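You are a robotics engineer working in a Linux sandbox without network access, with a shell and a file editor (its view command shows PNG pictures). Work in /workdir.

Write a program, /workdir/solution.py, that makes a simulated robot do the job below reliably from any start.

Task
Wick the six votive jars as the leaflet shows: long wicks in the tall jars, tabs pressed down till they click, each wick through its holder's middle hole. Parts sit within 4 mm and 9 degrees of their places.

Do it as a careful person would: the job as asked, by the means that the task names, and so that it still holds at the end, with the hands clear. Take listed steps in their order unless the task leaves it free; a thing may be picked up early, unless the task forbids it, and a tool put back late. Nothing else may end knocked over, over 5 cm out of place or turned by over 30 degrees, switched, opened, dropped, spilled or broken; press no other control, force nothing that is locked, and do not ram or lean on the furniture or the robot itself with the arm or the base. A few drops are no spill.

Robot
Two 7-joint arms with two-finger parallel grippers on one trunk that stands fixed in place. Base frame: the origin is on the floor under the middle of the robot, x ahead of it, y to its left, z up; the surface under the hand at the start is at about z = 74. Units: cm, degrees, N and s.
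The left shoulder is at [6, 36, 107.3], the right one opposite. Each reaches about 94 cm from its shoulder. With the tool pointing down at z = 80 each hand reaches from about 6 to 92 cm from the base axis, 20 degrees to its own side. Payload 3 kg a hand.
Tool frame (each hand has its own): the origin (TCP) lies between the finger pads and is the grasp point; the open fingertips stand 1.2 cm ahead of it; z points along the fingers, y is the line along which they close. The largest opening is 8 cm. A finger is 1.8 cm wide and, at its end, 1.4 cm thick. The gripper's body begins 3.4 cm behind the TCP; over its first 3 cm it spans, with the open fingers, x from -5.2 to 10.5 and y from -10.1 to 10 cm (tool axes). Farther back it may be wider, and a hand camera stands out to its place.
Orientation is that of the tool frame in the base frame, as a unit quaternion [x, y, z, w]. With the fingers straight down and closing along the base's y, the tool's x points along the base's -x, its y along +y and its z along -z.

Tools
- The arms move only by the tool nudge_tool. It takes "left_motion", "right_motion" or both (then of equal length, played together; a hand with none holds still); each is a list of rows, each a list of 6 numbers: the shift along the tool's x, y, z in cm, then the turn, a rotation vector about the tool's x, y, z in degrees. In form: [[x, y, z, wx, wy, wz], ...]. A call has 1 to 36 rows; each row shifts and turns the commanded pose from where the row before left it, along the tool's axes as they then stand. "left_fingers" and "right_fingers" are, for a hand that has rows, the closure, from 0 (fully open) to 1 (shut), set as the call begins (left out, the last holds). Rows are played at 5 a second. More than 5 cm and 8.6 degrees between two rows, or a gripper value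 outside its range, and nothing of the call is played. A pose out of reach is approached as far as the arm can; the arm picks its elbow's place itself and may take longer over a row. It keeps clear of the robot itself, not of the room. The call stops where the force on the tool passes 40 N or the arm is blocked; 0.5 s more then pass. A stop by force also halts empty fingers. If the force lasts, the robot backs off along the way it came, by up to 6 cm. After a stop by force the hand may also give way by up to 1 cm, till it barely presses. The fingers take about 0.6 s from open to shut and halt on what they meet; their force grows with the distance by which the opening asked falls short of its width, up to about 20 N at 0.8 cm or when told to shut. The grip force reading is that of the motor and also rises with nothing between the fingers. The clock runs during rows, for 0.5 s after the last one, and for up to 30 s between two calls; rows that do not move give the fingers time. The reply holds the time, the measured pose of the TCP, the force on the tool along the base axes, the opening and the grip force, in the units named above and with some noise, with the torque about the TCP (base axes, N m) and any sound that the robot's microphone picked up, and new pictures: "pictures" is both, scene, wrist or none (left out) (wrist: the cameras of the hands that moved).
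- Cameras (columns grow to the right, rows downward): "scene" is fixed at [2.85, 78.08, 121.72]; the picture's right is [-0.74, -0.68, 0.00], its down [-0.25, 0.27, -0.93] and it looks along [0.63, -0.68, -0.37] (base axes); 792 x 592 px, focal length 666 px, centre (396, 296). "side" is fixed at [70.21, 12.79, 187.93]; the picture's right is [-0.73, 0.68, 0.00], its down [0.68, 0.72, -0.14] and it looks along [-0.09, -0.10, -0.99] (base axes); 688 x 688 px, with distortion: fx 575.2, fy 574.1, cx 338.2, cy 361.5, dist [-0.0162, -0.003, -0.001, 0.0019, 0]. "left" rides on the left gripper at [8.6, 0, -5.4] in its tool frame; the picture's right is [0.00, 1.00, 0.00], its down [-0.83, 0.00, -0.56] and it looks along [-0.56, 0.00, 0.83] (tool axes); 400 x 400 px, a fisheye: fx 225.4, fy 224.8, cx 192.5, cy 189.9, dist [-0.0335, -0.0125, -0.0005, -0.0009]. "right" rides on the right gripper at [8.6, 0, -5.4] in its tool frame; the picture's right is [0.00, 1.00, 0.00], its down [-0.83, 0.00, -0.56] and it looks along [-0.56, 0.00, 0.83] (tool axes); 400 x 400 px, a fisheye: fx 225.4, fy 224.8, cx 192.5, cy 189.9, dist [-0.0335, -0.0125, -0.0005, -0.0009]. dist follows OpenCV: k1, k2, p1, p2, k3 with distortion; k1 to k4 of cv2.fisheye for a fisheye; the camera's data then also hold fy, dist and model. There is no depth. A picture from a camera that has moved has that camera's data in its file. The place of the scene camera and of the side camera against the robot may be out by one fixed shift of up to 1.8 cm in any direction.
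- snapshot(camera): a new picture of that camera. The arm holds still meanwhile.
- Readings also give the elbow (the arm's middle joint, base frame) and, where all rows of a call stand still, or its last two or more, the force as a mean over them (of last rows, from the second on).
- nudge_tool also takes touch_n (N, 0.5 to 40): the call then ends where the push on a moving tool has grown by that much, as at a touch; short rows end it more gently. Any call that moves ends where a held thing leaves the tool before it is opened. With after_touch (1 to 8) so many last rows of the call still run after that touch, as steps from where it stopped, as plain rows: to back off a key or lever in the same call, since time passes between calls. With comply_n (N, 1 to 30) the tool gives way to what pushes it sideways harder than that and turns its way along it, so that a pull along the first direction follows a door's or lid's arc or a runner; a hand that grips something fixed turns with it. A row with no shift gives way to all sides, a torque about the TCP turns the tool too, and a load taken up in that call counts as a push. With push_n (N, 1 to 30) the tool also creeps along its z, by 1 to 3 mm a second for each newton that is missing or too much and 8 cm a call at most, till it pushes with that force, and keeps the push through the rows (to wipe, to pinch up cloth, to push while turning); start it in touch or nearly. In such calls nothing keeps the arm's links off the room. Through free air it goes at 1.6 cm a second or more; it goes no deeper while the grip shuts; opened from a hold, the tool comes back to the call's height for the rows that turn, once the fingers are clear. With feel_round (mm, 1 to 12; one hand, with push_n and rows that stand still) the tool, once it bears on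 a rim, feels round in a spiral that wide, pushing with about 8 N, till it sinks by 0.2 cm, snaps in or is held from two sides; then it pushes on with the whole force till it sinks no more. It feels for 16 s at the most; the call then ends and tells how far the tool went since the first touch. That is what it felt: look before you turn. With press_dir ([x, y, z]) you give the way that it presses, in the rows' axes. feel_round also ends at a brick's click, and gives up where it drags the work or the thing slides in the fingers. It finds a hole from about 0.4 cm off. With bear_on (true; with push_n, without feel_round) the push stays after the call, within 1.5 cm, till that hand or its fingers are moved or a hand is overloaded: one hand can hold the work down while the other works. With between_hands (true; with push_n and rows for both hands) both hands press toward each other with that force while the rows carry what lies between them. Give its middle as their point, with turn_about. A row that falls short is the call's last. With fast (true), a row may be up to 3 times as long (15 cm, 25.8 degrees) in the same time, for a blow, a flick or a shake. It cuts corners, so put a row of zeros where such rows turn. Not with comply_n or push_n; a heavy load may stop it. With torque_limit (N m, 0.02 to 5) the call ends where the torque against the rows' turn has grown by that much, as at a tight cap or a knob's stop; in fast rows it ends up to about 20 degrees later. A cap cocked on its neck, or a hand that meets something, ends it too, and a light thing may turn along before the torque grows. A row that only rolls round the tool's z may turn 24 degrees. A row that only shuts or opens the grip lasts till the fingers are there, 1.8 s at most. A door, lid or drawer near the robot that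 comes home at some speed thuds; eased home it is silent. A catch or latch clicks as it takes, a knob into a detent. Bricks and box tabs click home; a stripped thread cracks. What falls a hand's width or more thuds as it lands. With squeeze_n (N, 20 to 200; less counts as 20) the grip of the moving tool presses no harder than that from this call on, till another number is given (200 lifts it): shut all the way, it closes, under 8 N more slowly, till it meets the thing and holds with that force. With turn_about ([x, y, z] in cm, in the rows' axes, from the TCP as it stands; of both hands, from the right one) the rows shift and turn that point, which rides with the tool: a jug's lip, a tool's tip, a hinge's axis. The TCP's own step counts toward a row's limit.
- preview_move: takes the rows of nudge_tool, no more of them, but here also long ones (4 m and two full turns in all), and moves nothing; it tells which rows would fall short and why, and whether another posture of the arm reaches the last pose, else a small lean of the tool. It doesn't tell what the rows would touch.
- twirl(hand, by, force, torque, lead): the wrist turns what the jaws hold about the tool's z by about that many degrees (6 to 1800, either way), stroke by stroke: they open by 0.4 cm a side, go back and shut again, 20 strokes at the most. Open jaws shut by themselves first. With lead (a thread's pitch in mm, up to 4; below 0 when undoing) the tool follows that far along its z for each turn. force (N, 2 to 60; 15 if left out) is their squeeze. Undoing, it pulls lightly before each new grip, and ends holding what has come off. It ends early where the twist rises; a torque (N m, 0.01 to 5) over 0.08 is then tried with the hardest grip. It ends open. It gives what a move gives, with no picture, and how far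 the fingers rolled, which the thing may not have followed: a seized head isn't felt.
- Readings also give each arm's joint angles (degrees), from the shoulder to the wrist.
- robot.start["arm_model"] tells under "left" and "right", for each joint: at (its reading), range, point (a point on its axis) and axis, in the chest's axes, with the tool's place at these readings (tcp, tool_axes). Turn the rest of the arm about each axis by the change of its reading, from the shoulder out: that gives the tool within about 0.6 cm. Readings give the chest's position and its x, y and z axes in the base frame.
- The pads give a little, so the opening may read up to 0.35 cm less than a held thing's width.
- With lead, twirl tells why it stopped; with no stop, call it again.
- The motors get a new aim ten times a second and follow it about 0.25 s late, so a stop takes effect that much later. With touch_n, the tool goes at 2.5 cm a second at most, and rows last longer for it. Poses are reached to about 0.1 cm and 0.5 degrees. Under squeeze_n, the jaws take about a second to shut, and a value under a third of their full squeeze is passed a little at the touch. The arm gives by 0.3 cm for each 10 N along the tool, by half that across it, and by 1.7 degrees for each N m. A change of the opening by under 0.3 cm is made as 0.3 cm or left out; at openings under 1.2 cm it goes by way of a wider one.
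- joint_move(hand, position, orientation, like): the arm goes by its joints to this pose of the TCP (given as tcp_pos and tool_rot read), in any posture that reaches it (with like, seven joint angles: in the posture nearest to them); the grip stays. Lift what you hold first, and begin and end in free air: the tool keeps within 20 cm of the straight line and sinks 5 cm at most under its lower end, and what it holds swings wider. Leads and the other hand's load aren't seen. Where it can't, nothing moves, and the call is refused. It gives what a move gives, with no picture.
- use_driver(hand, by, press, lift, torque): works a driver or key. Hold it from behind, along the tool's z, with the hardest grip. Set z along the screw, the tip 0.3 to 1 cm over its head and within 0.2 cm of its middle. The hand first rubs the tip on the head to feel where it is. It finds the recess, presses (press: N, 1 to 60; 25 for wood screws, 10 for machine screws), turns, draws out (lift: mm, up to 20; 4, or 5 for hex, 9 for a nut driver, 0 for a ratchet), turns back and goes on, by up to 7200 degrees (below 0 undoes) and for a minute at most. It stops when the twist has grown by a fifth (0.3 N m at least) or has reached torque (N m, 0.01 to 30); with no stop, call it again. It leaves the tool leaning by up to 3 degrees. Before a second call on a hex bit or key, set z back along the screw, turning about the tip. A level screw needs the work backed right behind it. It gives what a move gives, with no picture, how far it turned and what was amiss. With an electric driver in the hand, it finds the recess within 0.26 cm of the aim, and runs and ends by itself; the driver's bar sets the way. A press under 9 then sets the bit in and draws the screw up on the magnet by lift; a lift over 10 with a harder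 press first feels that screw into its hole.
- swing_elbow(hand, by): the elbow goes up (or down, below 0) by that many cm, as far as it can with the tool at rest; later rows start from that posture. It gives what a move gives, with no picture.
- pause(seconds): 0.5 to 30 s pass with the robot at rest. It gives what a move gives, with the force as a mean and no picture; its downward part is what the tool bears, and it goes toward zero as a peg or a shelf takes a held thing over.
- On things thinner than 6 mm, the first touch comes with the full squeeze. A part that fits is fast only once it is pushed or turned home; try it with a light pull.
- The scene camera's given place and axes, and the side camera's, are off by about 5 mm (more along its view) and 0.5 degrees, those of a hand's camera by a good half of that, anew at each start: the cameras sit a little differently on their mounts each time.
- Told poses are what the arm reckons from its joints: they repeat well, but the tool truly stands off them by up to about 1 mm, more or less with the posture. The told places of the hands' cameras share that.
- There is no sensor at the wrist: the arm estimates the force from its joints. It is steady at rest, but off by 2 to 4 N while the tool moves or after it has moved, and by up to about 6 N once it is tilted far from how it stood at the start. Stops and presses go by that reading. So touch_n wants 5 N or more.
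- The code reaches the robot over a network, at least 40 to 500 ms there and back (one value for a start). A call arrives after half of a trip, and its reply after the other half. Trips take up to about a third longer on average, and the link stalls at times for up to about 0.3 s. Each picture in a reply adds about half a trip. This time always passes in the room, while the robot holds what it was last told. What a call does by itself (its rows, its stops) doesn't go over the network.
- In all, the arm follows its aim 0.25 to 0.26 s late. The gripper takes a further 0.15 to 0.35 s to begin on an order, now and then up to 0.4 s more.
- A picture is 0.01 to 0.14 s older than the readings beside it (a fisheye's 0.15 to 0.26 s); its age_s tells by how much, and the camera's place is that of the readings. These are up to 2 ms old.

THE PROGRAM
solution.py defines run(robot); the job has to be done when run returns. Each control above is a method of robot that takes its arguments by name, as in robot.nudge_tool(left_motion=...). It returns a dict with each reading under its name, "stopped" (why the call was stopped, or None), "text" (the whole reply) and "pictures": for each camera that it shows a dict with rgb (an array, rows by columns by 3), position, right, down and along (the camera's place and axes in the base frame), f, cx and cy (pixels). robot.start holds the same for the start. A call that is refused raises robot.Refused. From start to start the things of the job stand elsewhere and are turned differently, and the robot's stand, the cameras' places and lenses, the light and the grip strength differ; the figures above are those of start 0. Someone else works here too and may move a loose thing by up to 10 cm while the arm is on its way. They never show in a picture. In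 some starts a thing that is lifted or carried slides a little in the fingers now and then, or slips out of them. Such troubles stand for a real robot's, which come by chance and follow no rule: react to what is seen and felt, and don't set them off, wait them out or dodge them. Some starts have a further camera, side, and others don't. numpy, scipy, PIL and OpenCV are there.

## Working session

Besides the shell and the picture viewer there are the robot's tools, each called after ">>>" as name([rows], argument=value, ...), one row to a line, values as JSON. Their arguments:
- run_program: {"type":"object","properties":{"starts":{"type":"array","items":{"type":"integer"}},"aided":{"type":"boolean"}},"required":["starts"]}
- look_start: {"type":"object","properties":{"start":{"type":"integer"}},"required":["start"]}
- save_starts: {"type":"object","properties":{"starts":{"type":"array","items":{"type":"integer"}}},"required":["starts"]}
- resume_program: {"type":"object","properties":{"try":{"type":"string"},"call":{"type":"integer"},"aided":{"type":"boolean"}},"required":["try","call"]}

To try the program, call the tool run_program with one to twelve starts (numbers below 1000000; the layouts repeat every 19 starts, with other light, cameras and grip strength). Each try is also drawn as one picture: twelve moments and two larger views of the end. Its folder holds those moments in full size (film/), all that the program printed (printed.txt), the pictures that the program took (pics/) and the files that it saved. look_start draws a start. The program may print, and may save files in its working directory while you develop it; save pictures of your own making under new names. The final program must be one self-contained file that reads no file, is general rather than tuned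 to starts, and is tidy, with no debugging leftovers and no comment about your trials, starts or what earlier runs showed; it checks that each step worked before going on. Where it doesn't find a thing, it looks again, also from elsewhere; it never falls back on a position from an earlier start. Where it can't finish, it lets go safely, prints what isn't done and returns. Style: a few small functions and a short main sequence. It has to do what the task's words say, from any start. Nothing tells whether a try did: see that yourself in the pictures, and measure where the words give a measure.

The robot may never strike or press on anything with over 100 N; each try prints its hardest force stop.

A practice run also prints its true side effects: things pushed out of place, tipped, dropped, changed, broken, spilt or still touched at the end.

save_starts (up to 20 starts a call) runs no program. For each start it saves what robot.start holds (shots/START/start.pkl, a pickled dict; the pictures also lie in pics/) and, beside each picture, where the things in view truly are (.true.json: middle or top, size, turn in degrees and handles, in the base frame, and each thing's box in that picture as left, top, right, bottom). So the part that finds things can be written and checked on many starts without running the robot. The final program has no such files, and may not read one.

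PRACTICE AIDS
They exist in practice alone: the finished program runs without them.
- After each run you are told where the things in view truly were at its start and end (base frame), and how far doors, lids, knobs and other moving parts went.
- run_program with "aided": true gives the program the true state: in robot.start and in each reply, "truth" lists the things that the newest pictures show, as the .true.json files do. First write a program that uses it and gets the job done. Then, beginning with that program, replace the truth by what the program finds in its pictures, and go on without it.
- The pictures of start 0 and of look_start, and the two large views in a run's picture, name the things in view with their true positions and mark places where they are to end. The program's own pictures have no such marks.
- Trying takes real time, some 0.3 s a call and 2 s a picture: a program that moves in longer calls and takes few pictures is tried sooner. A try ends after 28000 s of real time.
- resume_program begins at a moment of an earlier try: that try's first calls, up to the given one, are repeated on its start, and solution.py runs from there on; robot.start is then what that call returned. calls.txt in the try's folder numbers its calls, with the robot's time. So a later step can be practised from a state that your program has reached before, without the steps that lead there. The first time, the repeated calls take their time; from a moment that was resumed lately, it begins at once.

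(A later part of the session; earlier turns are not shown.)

```bash
cd /workdir; ls dev dev/bak; wc -l dev/p*.py; cat dev/ev.sh; dev/ev.sh 018_start87 200 | tail -50
```

```text
dev:
a1.py
bak
base.py
cam.py
data.py
e1.py
e2.py
e20.py
e21.py
e22.py
e23.py
e24.py
ed.py
ev.py
ev.sh
fake.py
harness.py
hcases.py
mk.sh
mkcases.py
mounts.pkl
p1.py
p2.py
p3.py
pl.py
prog.py
pv.py
rep.sh
sh.py
show.py
t24.py
t_aim.py
t_aim2.py
t_drops.py
t_grey.py
t_inplace.py
t_jars.py
t_load.py
t_search.py
t_wick.py
t_wick2.py
ts.sh

dev/bak:
final_v1.py
harness.py
p1.py
p2.py
p3.py
   474 dev/p1.py
   579 dev/p2.py
   535 dev/p3.py
     8 dev/pl.py
  1588 dev/prog.py
     9 dev/pv.py
  3193 total
#!/bin/bash
# ev.sh RUN : events
grep -E "DROP|SEARCHED|SETBACK|SETDOWN|VERDICT|PICK|DONE" /workdir/runs/$1/log.txt | grep -v "stops so far" | sed -E 's/ +/ /g' | awk '/PICK/{p=$0; if(t){print; next}} /DONE/{if(t)print; t=0; next} /DROP/{if(!t)print p; t=1; next} /SETBACK a part slipped/{t=1; print $1,$2,"slip"; next} /PICK/{next} {t=1; print}' | cut -c1-${2:-175}
 185.2 #68 SETBACK a tall jar isn't where it was.
 232.7 #81 SEARCHED <tall jar [72.6 53.61 77.9 ] y-0 l0 s0.76 | err [-0.1 0.11 0. ]>
 232.7 #82 PICK left <tall jar [72.6 53.61 77.9 ] y-0 l0 s0.76 | err [-0.1 0.11 0. ]> (0, 0, -0.8) [72.6 53.61 81. 15. 0. ] gap 8.0 skew 0 cost 0.0
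 263.2 #97 DONE seat_jar
 355.0 #149 PICK left <short jar [61.48 68.06 76.7 ] y0 l0 s0.65 | err [-0.12 0.06 0. ]> (0, 0, -0.8) [61.48 68.06 78.6 30. 0. ] gap 8.0 skew 0 cost 0.0
385.7 #162 slip
 437.9 #175 SEARCHED <short jar [54.7 30.23 77.7 ] y-0 l0 s0.66 | err [-0. 0.13 0. ]>
 437.9 #176 PICK left <long wick [70.4 -6.82 79.75] y0 l0 s0.70 | err [-0.1 -0.02 0.05]> (0, 0, -0.7) [ 70.4 -6.82 84.3 -30. 0. ] gap 2.41 skew 0 cost 0.6
 466.3 #189 DONE press_wick
 676.7 #288 PICK left <holder [ 50.55 -10.38 76.45] y177 l0 s0.00 | err [-0.05 -0.08 -0.05] dy-0> (0, 0, -0.1) [ 50.55 -10.38 77.45 -3.48 0. ] gap 2.6 skew 0 cost 0.7
700.8 #297 slip
 767.7 #310 SEARCHED <holder [54.21 2.36 74.45] y180 l180 s0.76 | err [-0.09 0.16 -0.05] dy-0 tilt180>
 767.7 #311 PICK left <holder [ 50.29 -14.67 76.45] y177 l0 s0.00 | err [-0.01 -0.07 -0.05] dy-0> (0, 0, -0.1) [ 50.29 -14.67 77.45 -3.48 0. ] gap 2.6 skew 0 cost 0.7
810.3 #325 slip
 877.6 #338 SEARCHED <holder [63.68 19.47 82.52] y-4 l0 s0.80 | err [-0.02 0.17 0.02] dy-0>
 877.6 #339 PICK left <holder [ 50.02 -18.96 76.45] y177 l0 s0.00 | err [-0.08 -0.06 -0.05] dy-0> (0, 0, -0.1) [ 50.02 -18.96 77.45 -3.48 0. ] gap 2.6 skew 0 cost 0.7
908.0 #348 slip
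 976.0 #361 SEARCHED <holder [ 55.39 -10.42 75.64] y-142 l15 s0.81 | err [-0.11 0.18 0.04] dy-1 tilt17>
 994.3 #365 PICK right <holder [ 55.39 -10.42 75.64] y-142 l15 s0.81 | err [-0.11 0.18 0.04] dy-1 tilt17> (2, 0, -0.1) [ 54.06 -11.53 77.22 38.46 -10. ] gap 3.0 skew 0 cost 4.4
1012.8 #372 SETBACK the fingers didn't get hold of a holder.
1080.5 #385 SEARCHED <holder [ 56.79 -11.34 75.87] y-157 l155 s0.73 | err [-0.01 -0.04 0.07] dy-0 tilt155>
1080.5 #386 PICK right <holder [ 56.79 -11.34 75.87] y-157 l155 s0.73 | err [-0.01 -0.04 0.07] dy-0 tilt155> (3.8, 0, -0.6) [ 53.41 -12.8 78.38 202.99 -52. ] gap 3.55 skew 0 cost 6.9
1134.3 #393 SETDOWN <holder [62. -6. 78.34] y0 l70 s0.00 | err [5.1 5.3 2.54] dy-20 tilt156> 180
1153.0 #403 SETBACK a holder isn't where it was let go.
1226.7 #417 SEARCHED <holder [64.96 -6.97 75.49] y176 l15 s0.78 | err [-0.04 -0.07 -0.11] dy-1 tilt15>
1226.7 #418 PICK right <holder [64.96 -6.97 75.49] y176 l15 s0.78 | err [-0.04 -0.07 -0.11] dy-1 tilt15> (2, 0, -0.1) [62.69 -6.83 76.21 -3.59 20. ] gap 3.0 skew 0 cost 2.3
1243.3 #424 SETDOWN <holder [62. -4. 74.46] y0 l0 s0.00 | err [-3. 3. -1.14] dy3 tilt15> 0
1258.9 #435 PICK right <holder [ 49.76 -23.25 76.45] y177 l0 s0.00 | err [-0.04 -0.05 -0.05] dy1> (0, 0, -0.1) [ 49.76 -23.25 77.45 -3.48 0. ] gap 2.6 skew 0 cost 0.2
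1292.5 #453 DONE thread_holder
1369.1 #484 SETBACK the fingers didn't get hold of a holder.
1443.1 #498 SEARCHED <holder [54.19 2.36 74.45] y180 l180 s0.75 | err [-0.11 0.16 -0.05] dy-0 tilt180>
1461.4 #503 PICK left <holder [54.19 2.36 74.45] y180 l180 s0.75 | err [-0.11 0.16 -0.05] dy-0 tilt180> (3.8, 0, -0.6) [ 50.18 2.38 75.92 -180.19 -45. ] gap 2.8 skew 0 cost 17.1
1484.1 #510 SETBACK the fingers didn't get hold of a holder.
1558.1 #524 SEARCHED <holder [54.2 2.36 74.45] y-0 l180 s0.75 | err [-0.1 0.16 -0.05] dy-0 tilt180>
1558.1 #525 PICK left <holder [54.2 2.36 74.45] y-0 l180 s0.75 | err [-0.1 0.16 -0.05] dy-0 tilt180> (-3.8, 0, -0.6) [ 50.19 2.37 75.92 -180.19 -45. ] gap 2.8 skew 0 cost 19.8
1575.7 #531 SETBACK the fingers didn't get hold of a holder.
1649.6 #545 SEARCHED <holder [54.2 2.37 74.45] y-0 l180 s0.75 | err [-0.1 0.17 -0.05] dy-0 tilt180>
1649.6 #546 PICK left <holder [54.2 2.37 74.45] y-0 l180 s0.75 | err [-0.1 0.17 -0.05] dy-0 tilt180> (-3.8, 0, -0.6) [ 50.19 2.38 75.92 -180.12 -45. ] gap 2.8 skew 0 cost 22.9
1667.1 #552 SETBACK the fingers didn't get hold of a holder.
1741.3 #566 SEARCHED <holder [54.2 2.37 74.45] y-0 l180 s0.75 | err [-0.1 0.17 -0.05] dy-0 tilt180>
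1741.3 #567 PICK left <holder [54.2 2.37 74.45] y-0 l180 s0.75 | err [-0.1 0.17 -0.05] dy-0 tilt180> (-3.8, 0, -0.6) [ 50.19 2.39 75.92 -180.24 -45. ] gap 2.8 skew 0 cost 26.0
1759.2 #573 SETBACK the fingers didn't get hold of a holder.
1833.5 #587 SEARCHED <holder [54.2 2.37 74.45] y-0 l180 s0.76 | err [-0.1 0.17 -0.05] dy-0 tilt180>
1833.5 #588 PICK left <holder [54.2 2.37 74.45] y-0 l180 s0.76 | err [-0.1 0.17 -0.05] dy-0 tilt180> (-3.8, 0, -0.6) [ 50.19 2.39 75.92 -180.26 -45. ] gap 2.8 skew 0 cost 29.0
1851.0 #594 SETBACK the fingers didn't get hold of a holder.
1925.0 #608 SEARCHED <holder [54.21 2.37 74.45] y-0 l180 s0.75 | err [-0.09 0.17 -0.05] dy-0 tilt180>
1925.0 #609 PICK left <holder [54.21 2.37 74.45] y-0 l180 s0.75 | err [-0.09 0.17 -0.05] dy-0 tilt180> (-3.8, 0, -0.6) [ 50.2 2.39 75.92 -180.2 -45. ] gap 2.8 skew 0 cost 32.0
1942.1 #615 SETBACK the fingers didn't get hold of a holder.
1968.2 #624 VERDICT [('small wick holder', [54.3, 2.2, 74.5], np.float64(7.95), 0.0, 180), ('small wick holder', [62.0, -3.9, 74.5], np.float64(13.33), 180.0, 0)]
1968.2 #624 PRINT VERDICT 2 bad; calls 624 clock 1968
```

```bash
cd /workdir; cat dev/p1.py
```

```text
"""Wick six votive jars: jars into the board, wicks into the jars, holders over the wicks.

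Units are cm and degrees in the base frame. A tool pose is [x, y, z, yaw, tilt]: the fingers close along a
level line, and a positive tilt points them toward the yaw's heading, which lowers the hand camera.
"""
from contextlib import suppress
from copy import copy
from dataclasses import dataclass, field, replace
from functools import lru_cache
from itertools import groupby, islice, product

import cv2
import numpy as np
from scipy.ndimage import maximum_filter1d
from scipy.optimize import least_squares
from scipy.spatial.transform import Rotation

TABLE = 74.0
BOARD_TOP, POCKET_FLOOR, POCKET_RADIUS = TABLE + 2.2, TABLE + 1.0, 3.03
STRIP_TOP, STRIP_FLOOR, RAIL_TOP, RACK_FLOOR = TABLE + 2.0, TABLE + 1.0, TABLE + 2.0, TABLE + 0.4
JAR_RADIUS, JAR_FLOOR, HOLDER_RISE = 2.9, 0.7, 0.9
LENGTH = {"tall jar": 7.8, "short jar": 5.4, "long wick": 9.5, "short wick": 7.1, "end of wick": 3.0}
SLAB = {"board": (30.0, 20.0, BOARD_TOP), "strip": (25.0, 4.4, STRIP_TOP), "rack": (26.4, 9.6, RAIL_TOP)}
CAMERA_PLACE = np.array([8.6, 0, -5.4])
CAMERA_AXES = np.array([[0, 1, 0], [-0.827, 0, -0.562], [-0.562, 0, 0.827]])
GRIPPER_PATCH = np.s_[372:395, 140:260]
AMBER, PALE = np.float32([2.0, -2.0, 0]), np.float32([0.3, 0.2, 0.8])
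EX, EY, UP = np.eye(3)
RANDOM = np.random.default_rng(0)


class Setback(Exception):
    """A step went wrong, and may be tried again."""


class Miss(Setback):
    """A pose wasn't reached, or was of no use."""


class Unfinished(Exception):
    """A step can't be done."""


# ---------------------------------------------------------------- geometry

def wrap(angle, period=360):
    return (angle + period / 2) % period - period / 2


def heading(vector):
    return np.degrees(np.arctan2(vector[1], vector[0]))


def level(yaw):
    return np.array([np.cos(np.radians(yaw)), np.sin(np.radians(yaw)), 0.0])


def turned(yaw, pitch=0.0):
    """Axes turned to a heading, with their x raised by the pitch."""
    return Rotation.from_euler("ZY", np.stack(np.broadcast_arrays(yaw, -pitch), -1), degrees=True).as_matrix()


def tool_axes(yaw, tilt):
    return turned(yaw, tilt) @ np.diag([-1.0, 1.0, -1.0])


def apart(a, b):
    """Level distance between points."""
    return np.linalg.norm(np.asarray(a)[..., :2] - np.asarray(b)[..., :2], axis=-1)


def unit(vector):
    return vector / np.linalg.norm(vector, axis=-1, keepdims=True)


def at_height(point, z):
    return np.array([point[0], point[1], z])


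def lattice(xs, ys, zs):
    return np.array(list(product(xs, ys, zs)), float)


def span(low, high, step=1.0):
    return np.linspace(low, high, int(np.ceil(abs(high - low) / step)) + 1)


@dataclass(frozen=True, eq=False)
class Thing:
    """A part's pose. The origin is at its top (rim, tip or plate) and its z points up when it stands upright."""
    kind: str
    pos: np.ndarray
    axes: np.ndarray
    score: float = 0.0
    stray: bool = False

    def point(self, local):
        return self.pos + np.asarray(local, float) @ self.axes.T

    def shifted(self, shift):
        return replace(self, pos=self.pos + shift)

    def swung(self, spot, turn):
        """Turned about one of its spots by a rotation vector."""
        axes = Rotation.from_rotvec(turn, degrees=True).as_matrix() @ self.axes
        return replace(self, pos=self.point(spot) - axes @ spot, axes=axes)

    @property
    def yaw(self):
        return heading(self.axes[:, 0])

    @property
    def lean(self):
        return np.degrees(np.arccos(np.clip(self.axes[2, 2], -1, 1)))


# ---------------------------------------------------------------- pictures

class View:
    """A hand-camera picture in log colour, balanced on the white gripper, which is then blanked out."""

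    def __init__(self, picture, mount, gap):
        self.picture, self.mount = picture, mount
        self.told = np.array([picture["right"], picture["down"], picture["along"]], float)
        colour = np.log(picture["rgb"].astype(np.float32) + 20)
        colour -= np.median(colour[GRIPPER_PATCH], axis=(0, 1))
        blank = np.where(self.hidden(gap), np.nan, 0).astype(np.float32)[..., None]
        self.layers = {blur: cv2.GaussianBlur(colour, (0, 0), 0.7 * blur) + blank for blur in (1, 2, 4)}

    @property
    def axes(self):
        return Rotation.from_rotvec(self.mount[3:]).as_matrix() @ self.told

    @property
    def eye(self):
        return self.picture["position"] + self.mount[:3] @ self.told

    def lens(self, rays):
        """Pixels of rays given in the camera's axes."""
        picture = self.picture
        off_axis = np.hypot(rays[..., 0], rays[..., 1]) + 1e-9
        angle = np.arctan2(off_axis, rays[..., 2])
        k1, k2, k3, k4 = map(float, picture["dist"])
        square = np.minimum(angle, 1.2) ** 2
        scale = angle * (1 + square * (k1 + square * (k2 + square * (k3 + square * k4)))) / off_axis
        return np.stack([rays[..., 0] * scale * float(picture["f"]) + float(picture["cx"]),
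                         rays[..., 1] * scale * float(picture["fy"]) + float(picture["cy"])], -1)

    def hidden(self, gap):
        """Pixels that show the gripper or lie outside the lens circle."""
        solids = [lattice((-3, 2.6), (y, y + 1), (-9, -3.0)) for y in range(-12, 12)]
        for side in (1, -1):
            solids.append(lattice((-1.1, 1.2), side * (gap / 2 + np.array([0.0, 1.7])), (-0.9, 1.4)))
            solids.append(np.vstack([lattice((-1.2, 1.3), side * (gap / 2 + np.array([0.6, 1.9])), [-0.6]),
                                     lattice((-1.3, 1.5), side * (gap / 2 + np.array([1.0, 3.2])), (-2.0, -3.4))]))
        mask = np.ones(self.picture["rgb"].shape[:2], np.uint8)
        cv2.circle(mask, (round(self.picture["cx"]), round(self.picture["cy"])), int(0.96 * self.picture["f"]), 0, -1)
        for solid in solids:
            pixels = self.lens((solid - CAMERA_PLACE) @ CAMERA_AXES.T).round().astype(np.int32)
            cv2.fillConvexPoly(mask, cv2.convexHull(pixels), 1)
        return mask > 0

    def without(self, solids):
        """The same view with some convex solids, each given by its corners, blanked out."""
        mask = np.zeros(self.picture["rgb"].shape[:2], np.uint8)
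        for corners in solids:
            cv2.fillConvexPoly(mask, cv2.convexHull(self.pixels(corners).round().astype(np.int32)), 1)
        view = copy(self)
        view.layers = {blur: np.where(mask[..., None], np.nan, layer) for blur, layer in self.layers.items()}
        return view

    def pixels(self, points, precision=np.float32):
        return self.lens((points - self.eye).astype(precision) @ self.axes.T.astype(precision))

    def read(self, pixels, blur=1):
        grid = pixels.reshape(len(pixels), -1, 2).astype(np.float32)
        colours = cv2.remap(self.layers[blur], grid, None, cv2.INTER_LINEAR, borderValue=(np.nan,) * 3)
        return colours.reshape(*pixels.shape[:-1], 3)

    def colours(self, points, blur=1):
        return self.read(self.pixels(points), blur)

    def across(self, points, tangents, half_width, blur):
        """Colours on a curve and just to either side of it."""
        middle = self.pixels(points)
        normal = (self.pixels(points + 0.2 * tangents) - middle)[..., ::-1] * np.float32([1, -1])
        reach = half_width * self.picture["f"] / np.linalg.norm(points - self.eye, axis=-1) + 0.7 + 0.9 * blur
        normal *= (reach / (np.linalg.norm(normal, axis=-1) + 1e-6))[..., None]
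        return [self.read(middle + side * normal, blur) for side in (0, 1, -1)]

    def line(self, points, tangents, half_width, tint, blur):
        """From 0 to 1, how clearly a thin line runs through each point that has more of a tint than both sides."""
        middle, left, right = (colours @ tint for colours in self.across(points, tangents, half_width, blur))
        return soft(np.sqrt(np.maximum(middle - left, 0) * np.maximum(middle - right, 0)))

    def edge(self, points, tangents, blur):
        """From 0 to 1, how clearly the colour steps across each point."""
        _, left, right = self.across(points, tangents, 0.0, blur)
        return soft(np.linalg.norm(left - right, axis=-1) / 2)


def soft(contrast):
    return contrast / (np.abs(contrast) + 0.15)


def warmth(colours):
    """Red over green: below zero on the teal table, near zero on metal and paper, above it on wood and amber."""
    return colours[..., 0] - colours[..., 1]


def yellowness(colours):
    return colours[..., 1] - colours[..., 2]


def greyness(colours):
    """From 1 on bare metal to about -1 on anything coloured or black."""
    darkness = np.maximum(-0.45 - colours[..., 1], 0) / 2
    return 1 - np.minimum((np.hypot(warmth(colours), yellowness(colours) + 0.05) + darkness) / 0.14, 1.4) ** 2


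def seen_mean(samples, doubt=0.1):
    """Mean along the last axis over the samples in sight; it shrinks where few are."""
    seen = np.isfinite(samples)
    return np.where(seen, samples, 0).sum(-1) / ((1 - doubt) * seen.sum(-1) + doubt * samples.shape[-1])


# ---------------------------------------------------------------- shapes

def ring(radius, count, centre=(0, 0, 0)):
    """Points and tangents of a level circle."""
    angles = np.linspace(0, 2 * np.pi, count, endpoint=False)
    out = np.c_[np.cos(angles), np.sin(angles), np.zeros(count)]
    return np.stack([centre + radius * out, np.cross(UP, out)])


def stroke(start, end, count):
    """Points and tangents of a straight line."""
    start, end = np.array(start, float), np.array(end, float)
    points = start + (np.arange(count)[:, None] + 0.5) / count * (end - start)
    return np.stack([points, np.tile((end - start) / np.linalg.norm(end - start), (count, 1))])


def outline(length, width, step):
    corners = np.array([[1, 1, 0], [-1, 1, 0], [-1, -1, 0], [1, -1, 0]]) * [length / 2, width / 2, 0]
    return np.hstack([stroke(a, b, int(np.ceil(np.linalg.norm(a - b) / step)))
                      for a, b in zip(corners, np.roll(corners, 1, 0))])


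def placed(shape, pos, axes):
    """A shape's points and tangents at each of many poses."""
    axes = np.swapaxes(axes, -1, -2).astype(np.float32)
    points, tangents = shape.astype(np.float32)
    return pos[:, None].astype(np.float32) + points @ axes, tangents @ axes


def holder_side(side):
    """One long edge of a holder: narrow at the waist, stepping down toward both ends."""
    x = np.r_[np.linspace(-2.8, 2.8, 13), -4.2, -3.75, -3.25, 3.25, 3.75, 4.2]
    points = np.c_[x, side * np.minimum(0.73 + 0.036 * x ** 2, 1.2), -0.27 * np.maximum(np.ceil(2 * abs(x) - 6), 0)]
    return np.stack([points, np.c_[np.ones_like(x), side * 0.072 * x * (abs(x) < 3.5), 0 * x]])


POCKETS = lattice((-10, 0, 10), (-5, 5), [0])
STRIP_HOLES = lattice(4.0 * (np.arange(6) - 2.5), [0], [0])
RACK_SLOTS = lattice(4.3 * (np.arange(6) - 2.5), [0], [HOLDER_RISE])
HOLDER_HOLES = lattice((-1.78, 0, 1.78), [0], [0])
RIM, TAB = ring(2.71, 32, (0, 0, -0.03)), ring(0.67, 10, (0, 0, 0.05))
BOARD_EDGES = np.hstack([outline(30, 20, 2.5)] + [ring(POCKET_RADIUS, 14, centre) for centre in POCKETS])
STRIP_EDGES = np.hstack([outline(25, 4.4, 2.5)] + [ring(0.85, 8, centre) for centre in STRIP_HOLES])
HOLDER_RIM = np.hstack([holder_side(1), holder_side(-1)]
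                       + [stroke((x, -1, -0.8), (x, 1, -0.8), 4) for x in (-4.45, 4.45)])
HOLDER_EDGES = np.hstack([HOLDER_RIM] + [ring(size, 8, hole) for hole, size in zip(HOLDER_HOLES, (0.17, 0.32, 0.17))])
HOLDER_PIECES = [np.vstack([lattice([0], (-0.8, 0.8), [0]), lattice([2.8 * end], (-1.1, 1.1), [0]),
                            lattice([4.5 * end], (-1.3, 1.3), [-0.8])]) for end in (1, -1)]
HOLDER_PLATE = np.hstack([stroke((-4, y, -0.1), (4, y, -0.1), 8) for y in (-0.45, 0.45)])


def match_board(view, kind, pos, axes, blur):
    return view.edge(*placed(BOARD_EDGES, pos, axes), blur)


def match_strip(view, kind, pos, axes, blur):
    return view.edge(*placed(STRIP_EDGES, pos, axes), blur)


def match_holder(view, kind, pos, axes, blur):
    """Grey metal within the holder's outline."""
    plate = view.colours(placed(HOLDER_PLATE, pos, axes)[0], blur)
    return np.hstack([view.edge(*placed(HOLDER_EDGES, pos, axes), blur), greyness(plate)])


def match_rack(view, kind, pos, axes, blur):
    across = turned(90)
    return np.hstack([match_holder(view, kind, pos + axes @ slot, axes @ across, blur) for slot in RACK_SLOTS])


def match_jar(view, kind, pos, axes, blur):
    """The rim, and for a jar that is not upright also the outline of its wall."""
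    rim = view.line(*placed(RIM, pos, axes), 0.13, AMBER if kind == "tall jar" else PALE, blur)
    if axes[0, 2, 2] > 0.8:
        return rim
    along = axes[:, None, :, 2]
    sight = view.eye - pos[:, None]
    sight -= along * (sight * along).sum(-1, keepdims=True)
    ratio = np.minimum(JAR_RADIUS / np.linalg.norm(sight, axis=-1, keepdims=True), 1)
    toward, beside = unit(sight), np.cross(along, unit(sight))
    depths = np.linspace(0.1, 0.9, 8)[:, None] * LENGTH[kind]
    angles = np.arccos(ratio) * np.linspace(-0.85, 0.85, 8)[:, None]
    curves = [(JAR_RADIUS * (ratio * toward + side * np.sqrt(1 - ratio ** 2) * beside) - depths * along, along)
              for side in (1, -1)]
    curves += [(JAR_RADIUS * (np.cos(angles) * toward + np.sin(angles) * beside) - depth * along,
                np.cos(angles) * beside - np.sin(angles) * toward) for depth in (0, LENGTH[kind])]
    return np.hstack([rim] + [view.edge(pos[:, None] + points, tangents, blur) for points, tangents in curves])


def match_wick(view, kind, pos, axes, blur):
    """A pale rod that ends at the tip, with a tab at its foot."""
    rod = np.hstack([stroke((0, 0, -0.1), (0, 0, 1 - LENGTH[kind]), 16), stroke((0, 0, 0.2), (0, 0, -0.3), 4),
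                     stroke((0, 0, 0.2), (0, 0, 0.7), 4)])
    found = view.line(*placed(rod, pos, axes), 0.14, PALE, blur) * np.r_[np.full(20, 1.2), np.full(4, -1.2)]
    if kind == "end of wick":
        return found
    return np.hstack([found, view.edge(*placed(TAB, pos - LENGTH[kind] * axes[:, :, 2], axes), blur)])


def match_tab(view, kind, pos, axes, blur):
    face = view.colours(placed(ring(0.35, 10), pos, axes)[0], blur)
    return np.hstack([view.edge(*placed(TAB, pos, axes), blur), greyness(face) / 2])


MATCH = {"board": match_board, "strip": match_strip, "rack": match_rack, "holder": match_holder,
         "jar": match_jar, "wick": match_wick, "tab": match_tab}
CLEARLY = {"board": 0.3, "strip": 0.4, "rack": 0.4, "holder": 0.22, "jar": 0.17, "wick": 0.4, "tab": 0.25}
SURELY = {"holder": 0.55, "jar": 0.35, "wick": 0.5}
CLOSELY = (0.3, 0.3, 0), (0, 0, 1)


def family(kind):
    return kind.split()[-1]


def scores(views, kind, pos, axes, blur=1):
    """How well a kind of thing, at each of many poses, matches the views."""
    match = MATCH[family(kind)]
    return np.concatenate([
        seen_mean(np.hstack([match(view, kind, pos[i:i + 4000], axes[i:i + 4000], blur) for view in views]))
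        for i in range(0, len(pos), 4000)])


def fit(views, thing, shift, turn=(0, 0, 0), frame=np.eye(3), pivot=(0, 0, 0), blurs=(2, 2, 2, 1, 1, 1, 1, 1, 1)):
    """The best matching pose near the given one, by a shrinking random search along and about the frame's axes."""
    spread = np.r_[shift, np.radians(turn)]
    free = spread > 0
    mean, cover = np.zeros(free.sum()), np.eye(free.sum())
    for blur in blurs:
        draws = np.vstack([mean, RANDOM.multivariate_normal(mean, cover, 60 * free.sum())])
        steps = np.zeros((len(draws), 6))
        steps[:, free] = draws * spread[free]
        axes = Rotation.from_rotvec(steps[:, 3:] @ frame.T).as_matrix() @ thing.axes
        pos = thing.point(pivot) + steps[:, :3] @ frame.T - axes @ np.asarray(pivot, float)
        found = scores(views, thing.kind, pos, axes, blur)
        best = np.argsort(0.002 * (draws ** 2).sum(1) - found)[:5 * free.sum() + 3]
        mean = np.average(draws[best], axis=0, weights=1 / np.arange(1, len(best) + 1))
        cover = 0.9 * (draws[best] - mean).T @ (draws[best] - mean) / len(best) + 0.1 * cover
    return replace(thing, pos=pos[best[0]], axes=axes[best[0]], score=found[best[0]])


# ---------------------------------------------------------------- finding things on the table

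CELL = 0.5
FIELD = np.stack(np.meshgrid(np.arange(20, 110, CELL), np.arange(-62, 102, CELL), [0.0], indexing="ij"), -1)[:, :, 0]


def plan_view(views, z):
    """The table from straight above, as far as things lie at height z."""
    total, weights = 0, 1e-12
    for view in views:
        colours = view.colours(FIELD + z * UP)
        weight = np.isfinite(colours[..., :1]) * np.linalg.norm(FIELD + z * UP - view.eye, axis=-1)[..., None] ** -6.0
        total, weights = total + np.nan_to_num(colours) * weight * 1e9, weights + weight * 1e9
    return np.where(weights > 1e-11, total / weights, np.nan)


def materials(views, z):
    """Masks of what the plan view shows."""
    colours = plan_view(views, z)
    table = (warmth(colours) < -0.13) & (yellowness(colours) < 0.15)
    light = colours[..., 1] - np.median(colours[table][:, 1])
    wood = (warmth(colours) + yellowness(colours) > 0.28) & (light > -0.45)
    grey = np.isfinite(light) & ~table & ~wood
    top = np.zeros(table.shape, np.uint8)
    cells = cv2.findNonZero(cv2.morphologyEx(table.astype(np.uint8), cv2.MORPH_OPEN, np.ones((7, 7), np.uint8)))
    top = cv2.fillConvexPoly(top, cv2.convexHull(cells), 1) > 0
    return {"table": table, "top": top, "wood": wood & top, "grey": grey & top,
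            "dark": grey & top & (light < -0.4), "pale": grey & (light > -0.2)}


def best_rectangle(inside, around, size, yaws, open_back=False):
    """The rectangle that best covers one mask with the other in a band round it: (score, place, yaw)."""
    reach = int((np.hypot(*size) / 2 + 3) / CELL)
    offsets = np.moveaxis(np.mgrid[-reach:reach + 1, -reach:reach + 1], 0, -1) * CELL
    best = []
    for yaw in yaws:
        local = offsets @ turned(yaw)[:2, :2]
        outside = (np.abs(local) - np.array(size) / 2).max(-1)
        core, band = outside < 0, (outside > 0.5) & (outside < 2.5) & ~(open_back & (local[..., 0] > 0))
        score = sum(cv2.filter2D(mask.astype(np.float32), -1, part / part.sum(), borderType=cv2.BORDER_CONSTANT)
                    for mask, part in ((inside, core), (around, band)))
        cell = np.unravel_index(score.argmax(), score.shape)
        best.append((score[cell] / 2, FIELD[cell], yaw))
    return max(best, key=lambda entry: entry[0])


def covered(thing, margin):
    """The cells of the plan view that a board, strip or rack takes up."""
    local = (FIELD - thing.pos) @ thing.axes
    return (np.abs(local[..., :2]) < np.array(SLAB[thing.kind][:2]) / 2 + margin).all(-1)


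def find_slab(views, kind, inside, around):
    """The likeliest places by colour are tried until one also has the right shape."""
    *size, top = SLAB[kind]
    for _ in range(4):
        _, place, yaw = best_rectangle(inside, around, size, range(0, 180, 4))
        slab = fit(views, Thing(kind, place + top * UP, turned(yaw)), (0.5, 0.5, 0), (0, 0, 2))
        if slab.score > 0.4:
            return slab
        inside = inside * ~covered(slab, 4)
    return None


def find_leaflet(views):
    """The leaflet, placed by its foot edge, from which it leans back."""
    seen = materials(views, TABLE)
    score, place, yaw = best_rectangle(seen["pale"], seen["table"] | seen["wood"], (8, 43), range(-40, 41, 3), True)
    foot = Thing("leaflet", place - 4 * level(yaw) + TABLE * UP, turned(yaw, 60), score)
    return replace(foot, pos=foot.point([15.4, 0, 0]))


def peaks(places, values, distance, floor):
    """Indices of the best values over a floor that keep a distance from better ones."""
    chosen = []
    for index in np.argsort(-values)[:np.count_nonzero(values > floor)]:
        if all(np.linalg.norm(places[index] - places[other]) > distance for other in chosen):
            chosen.append(index)
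    return chosen


def holder_in_slot(rack, slot):
    return Thing("holder", rack.point(slot), rack.axes @ turned(90))


def calibrate(views, rack):
    """Corrects a hand camera's mount, which the views share, until they all agree on where the holders lie."""
    mount, sightings = views[0].mount, []
    for view in views:
        near = fit([view], rack, (0.4, 0.4, 0), (0, 0, 1))
        for slot in RACK_SLOTS:
            holder = fit([view], holder_in_slot(near, slot), (0.12, 0.12, 0), (0, 0, 1.5))
            if holder.score > 0.45 and unit(view.eye - holder.pos)[2] > 0.6:
                sightings.append((view, slot, view.pixels(holder.point(HOLDER_HOLES))))

    def moved_rack(values):
        return Thing("rack", rack.pos + [values[6], values[7], 0], turned(rack.yaw + values[8]))

    def misfit(values):
        mount[:] = values[:6]
        errors = [view.pixels(holder_in_slot(moved_rack(values), slot).point(HOLDER_HOLES), float) - pixels
                  for view, slot, pixels in sightings]
        return np.r_[np.ravel(errors), values[:3] / 0.4, values[3:6] / 0.008]

    solved = least_squares(misfit, np.r_[mount, 0, 0, 0], loss="soft_l1")
    errors = misfit(solved.x)
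    return len(sightings) >= 10 and np.median(np.abs(errors[:-6])) < 0.6
```

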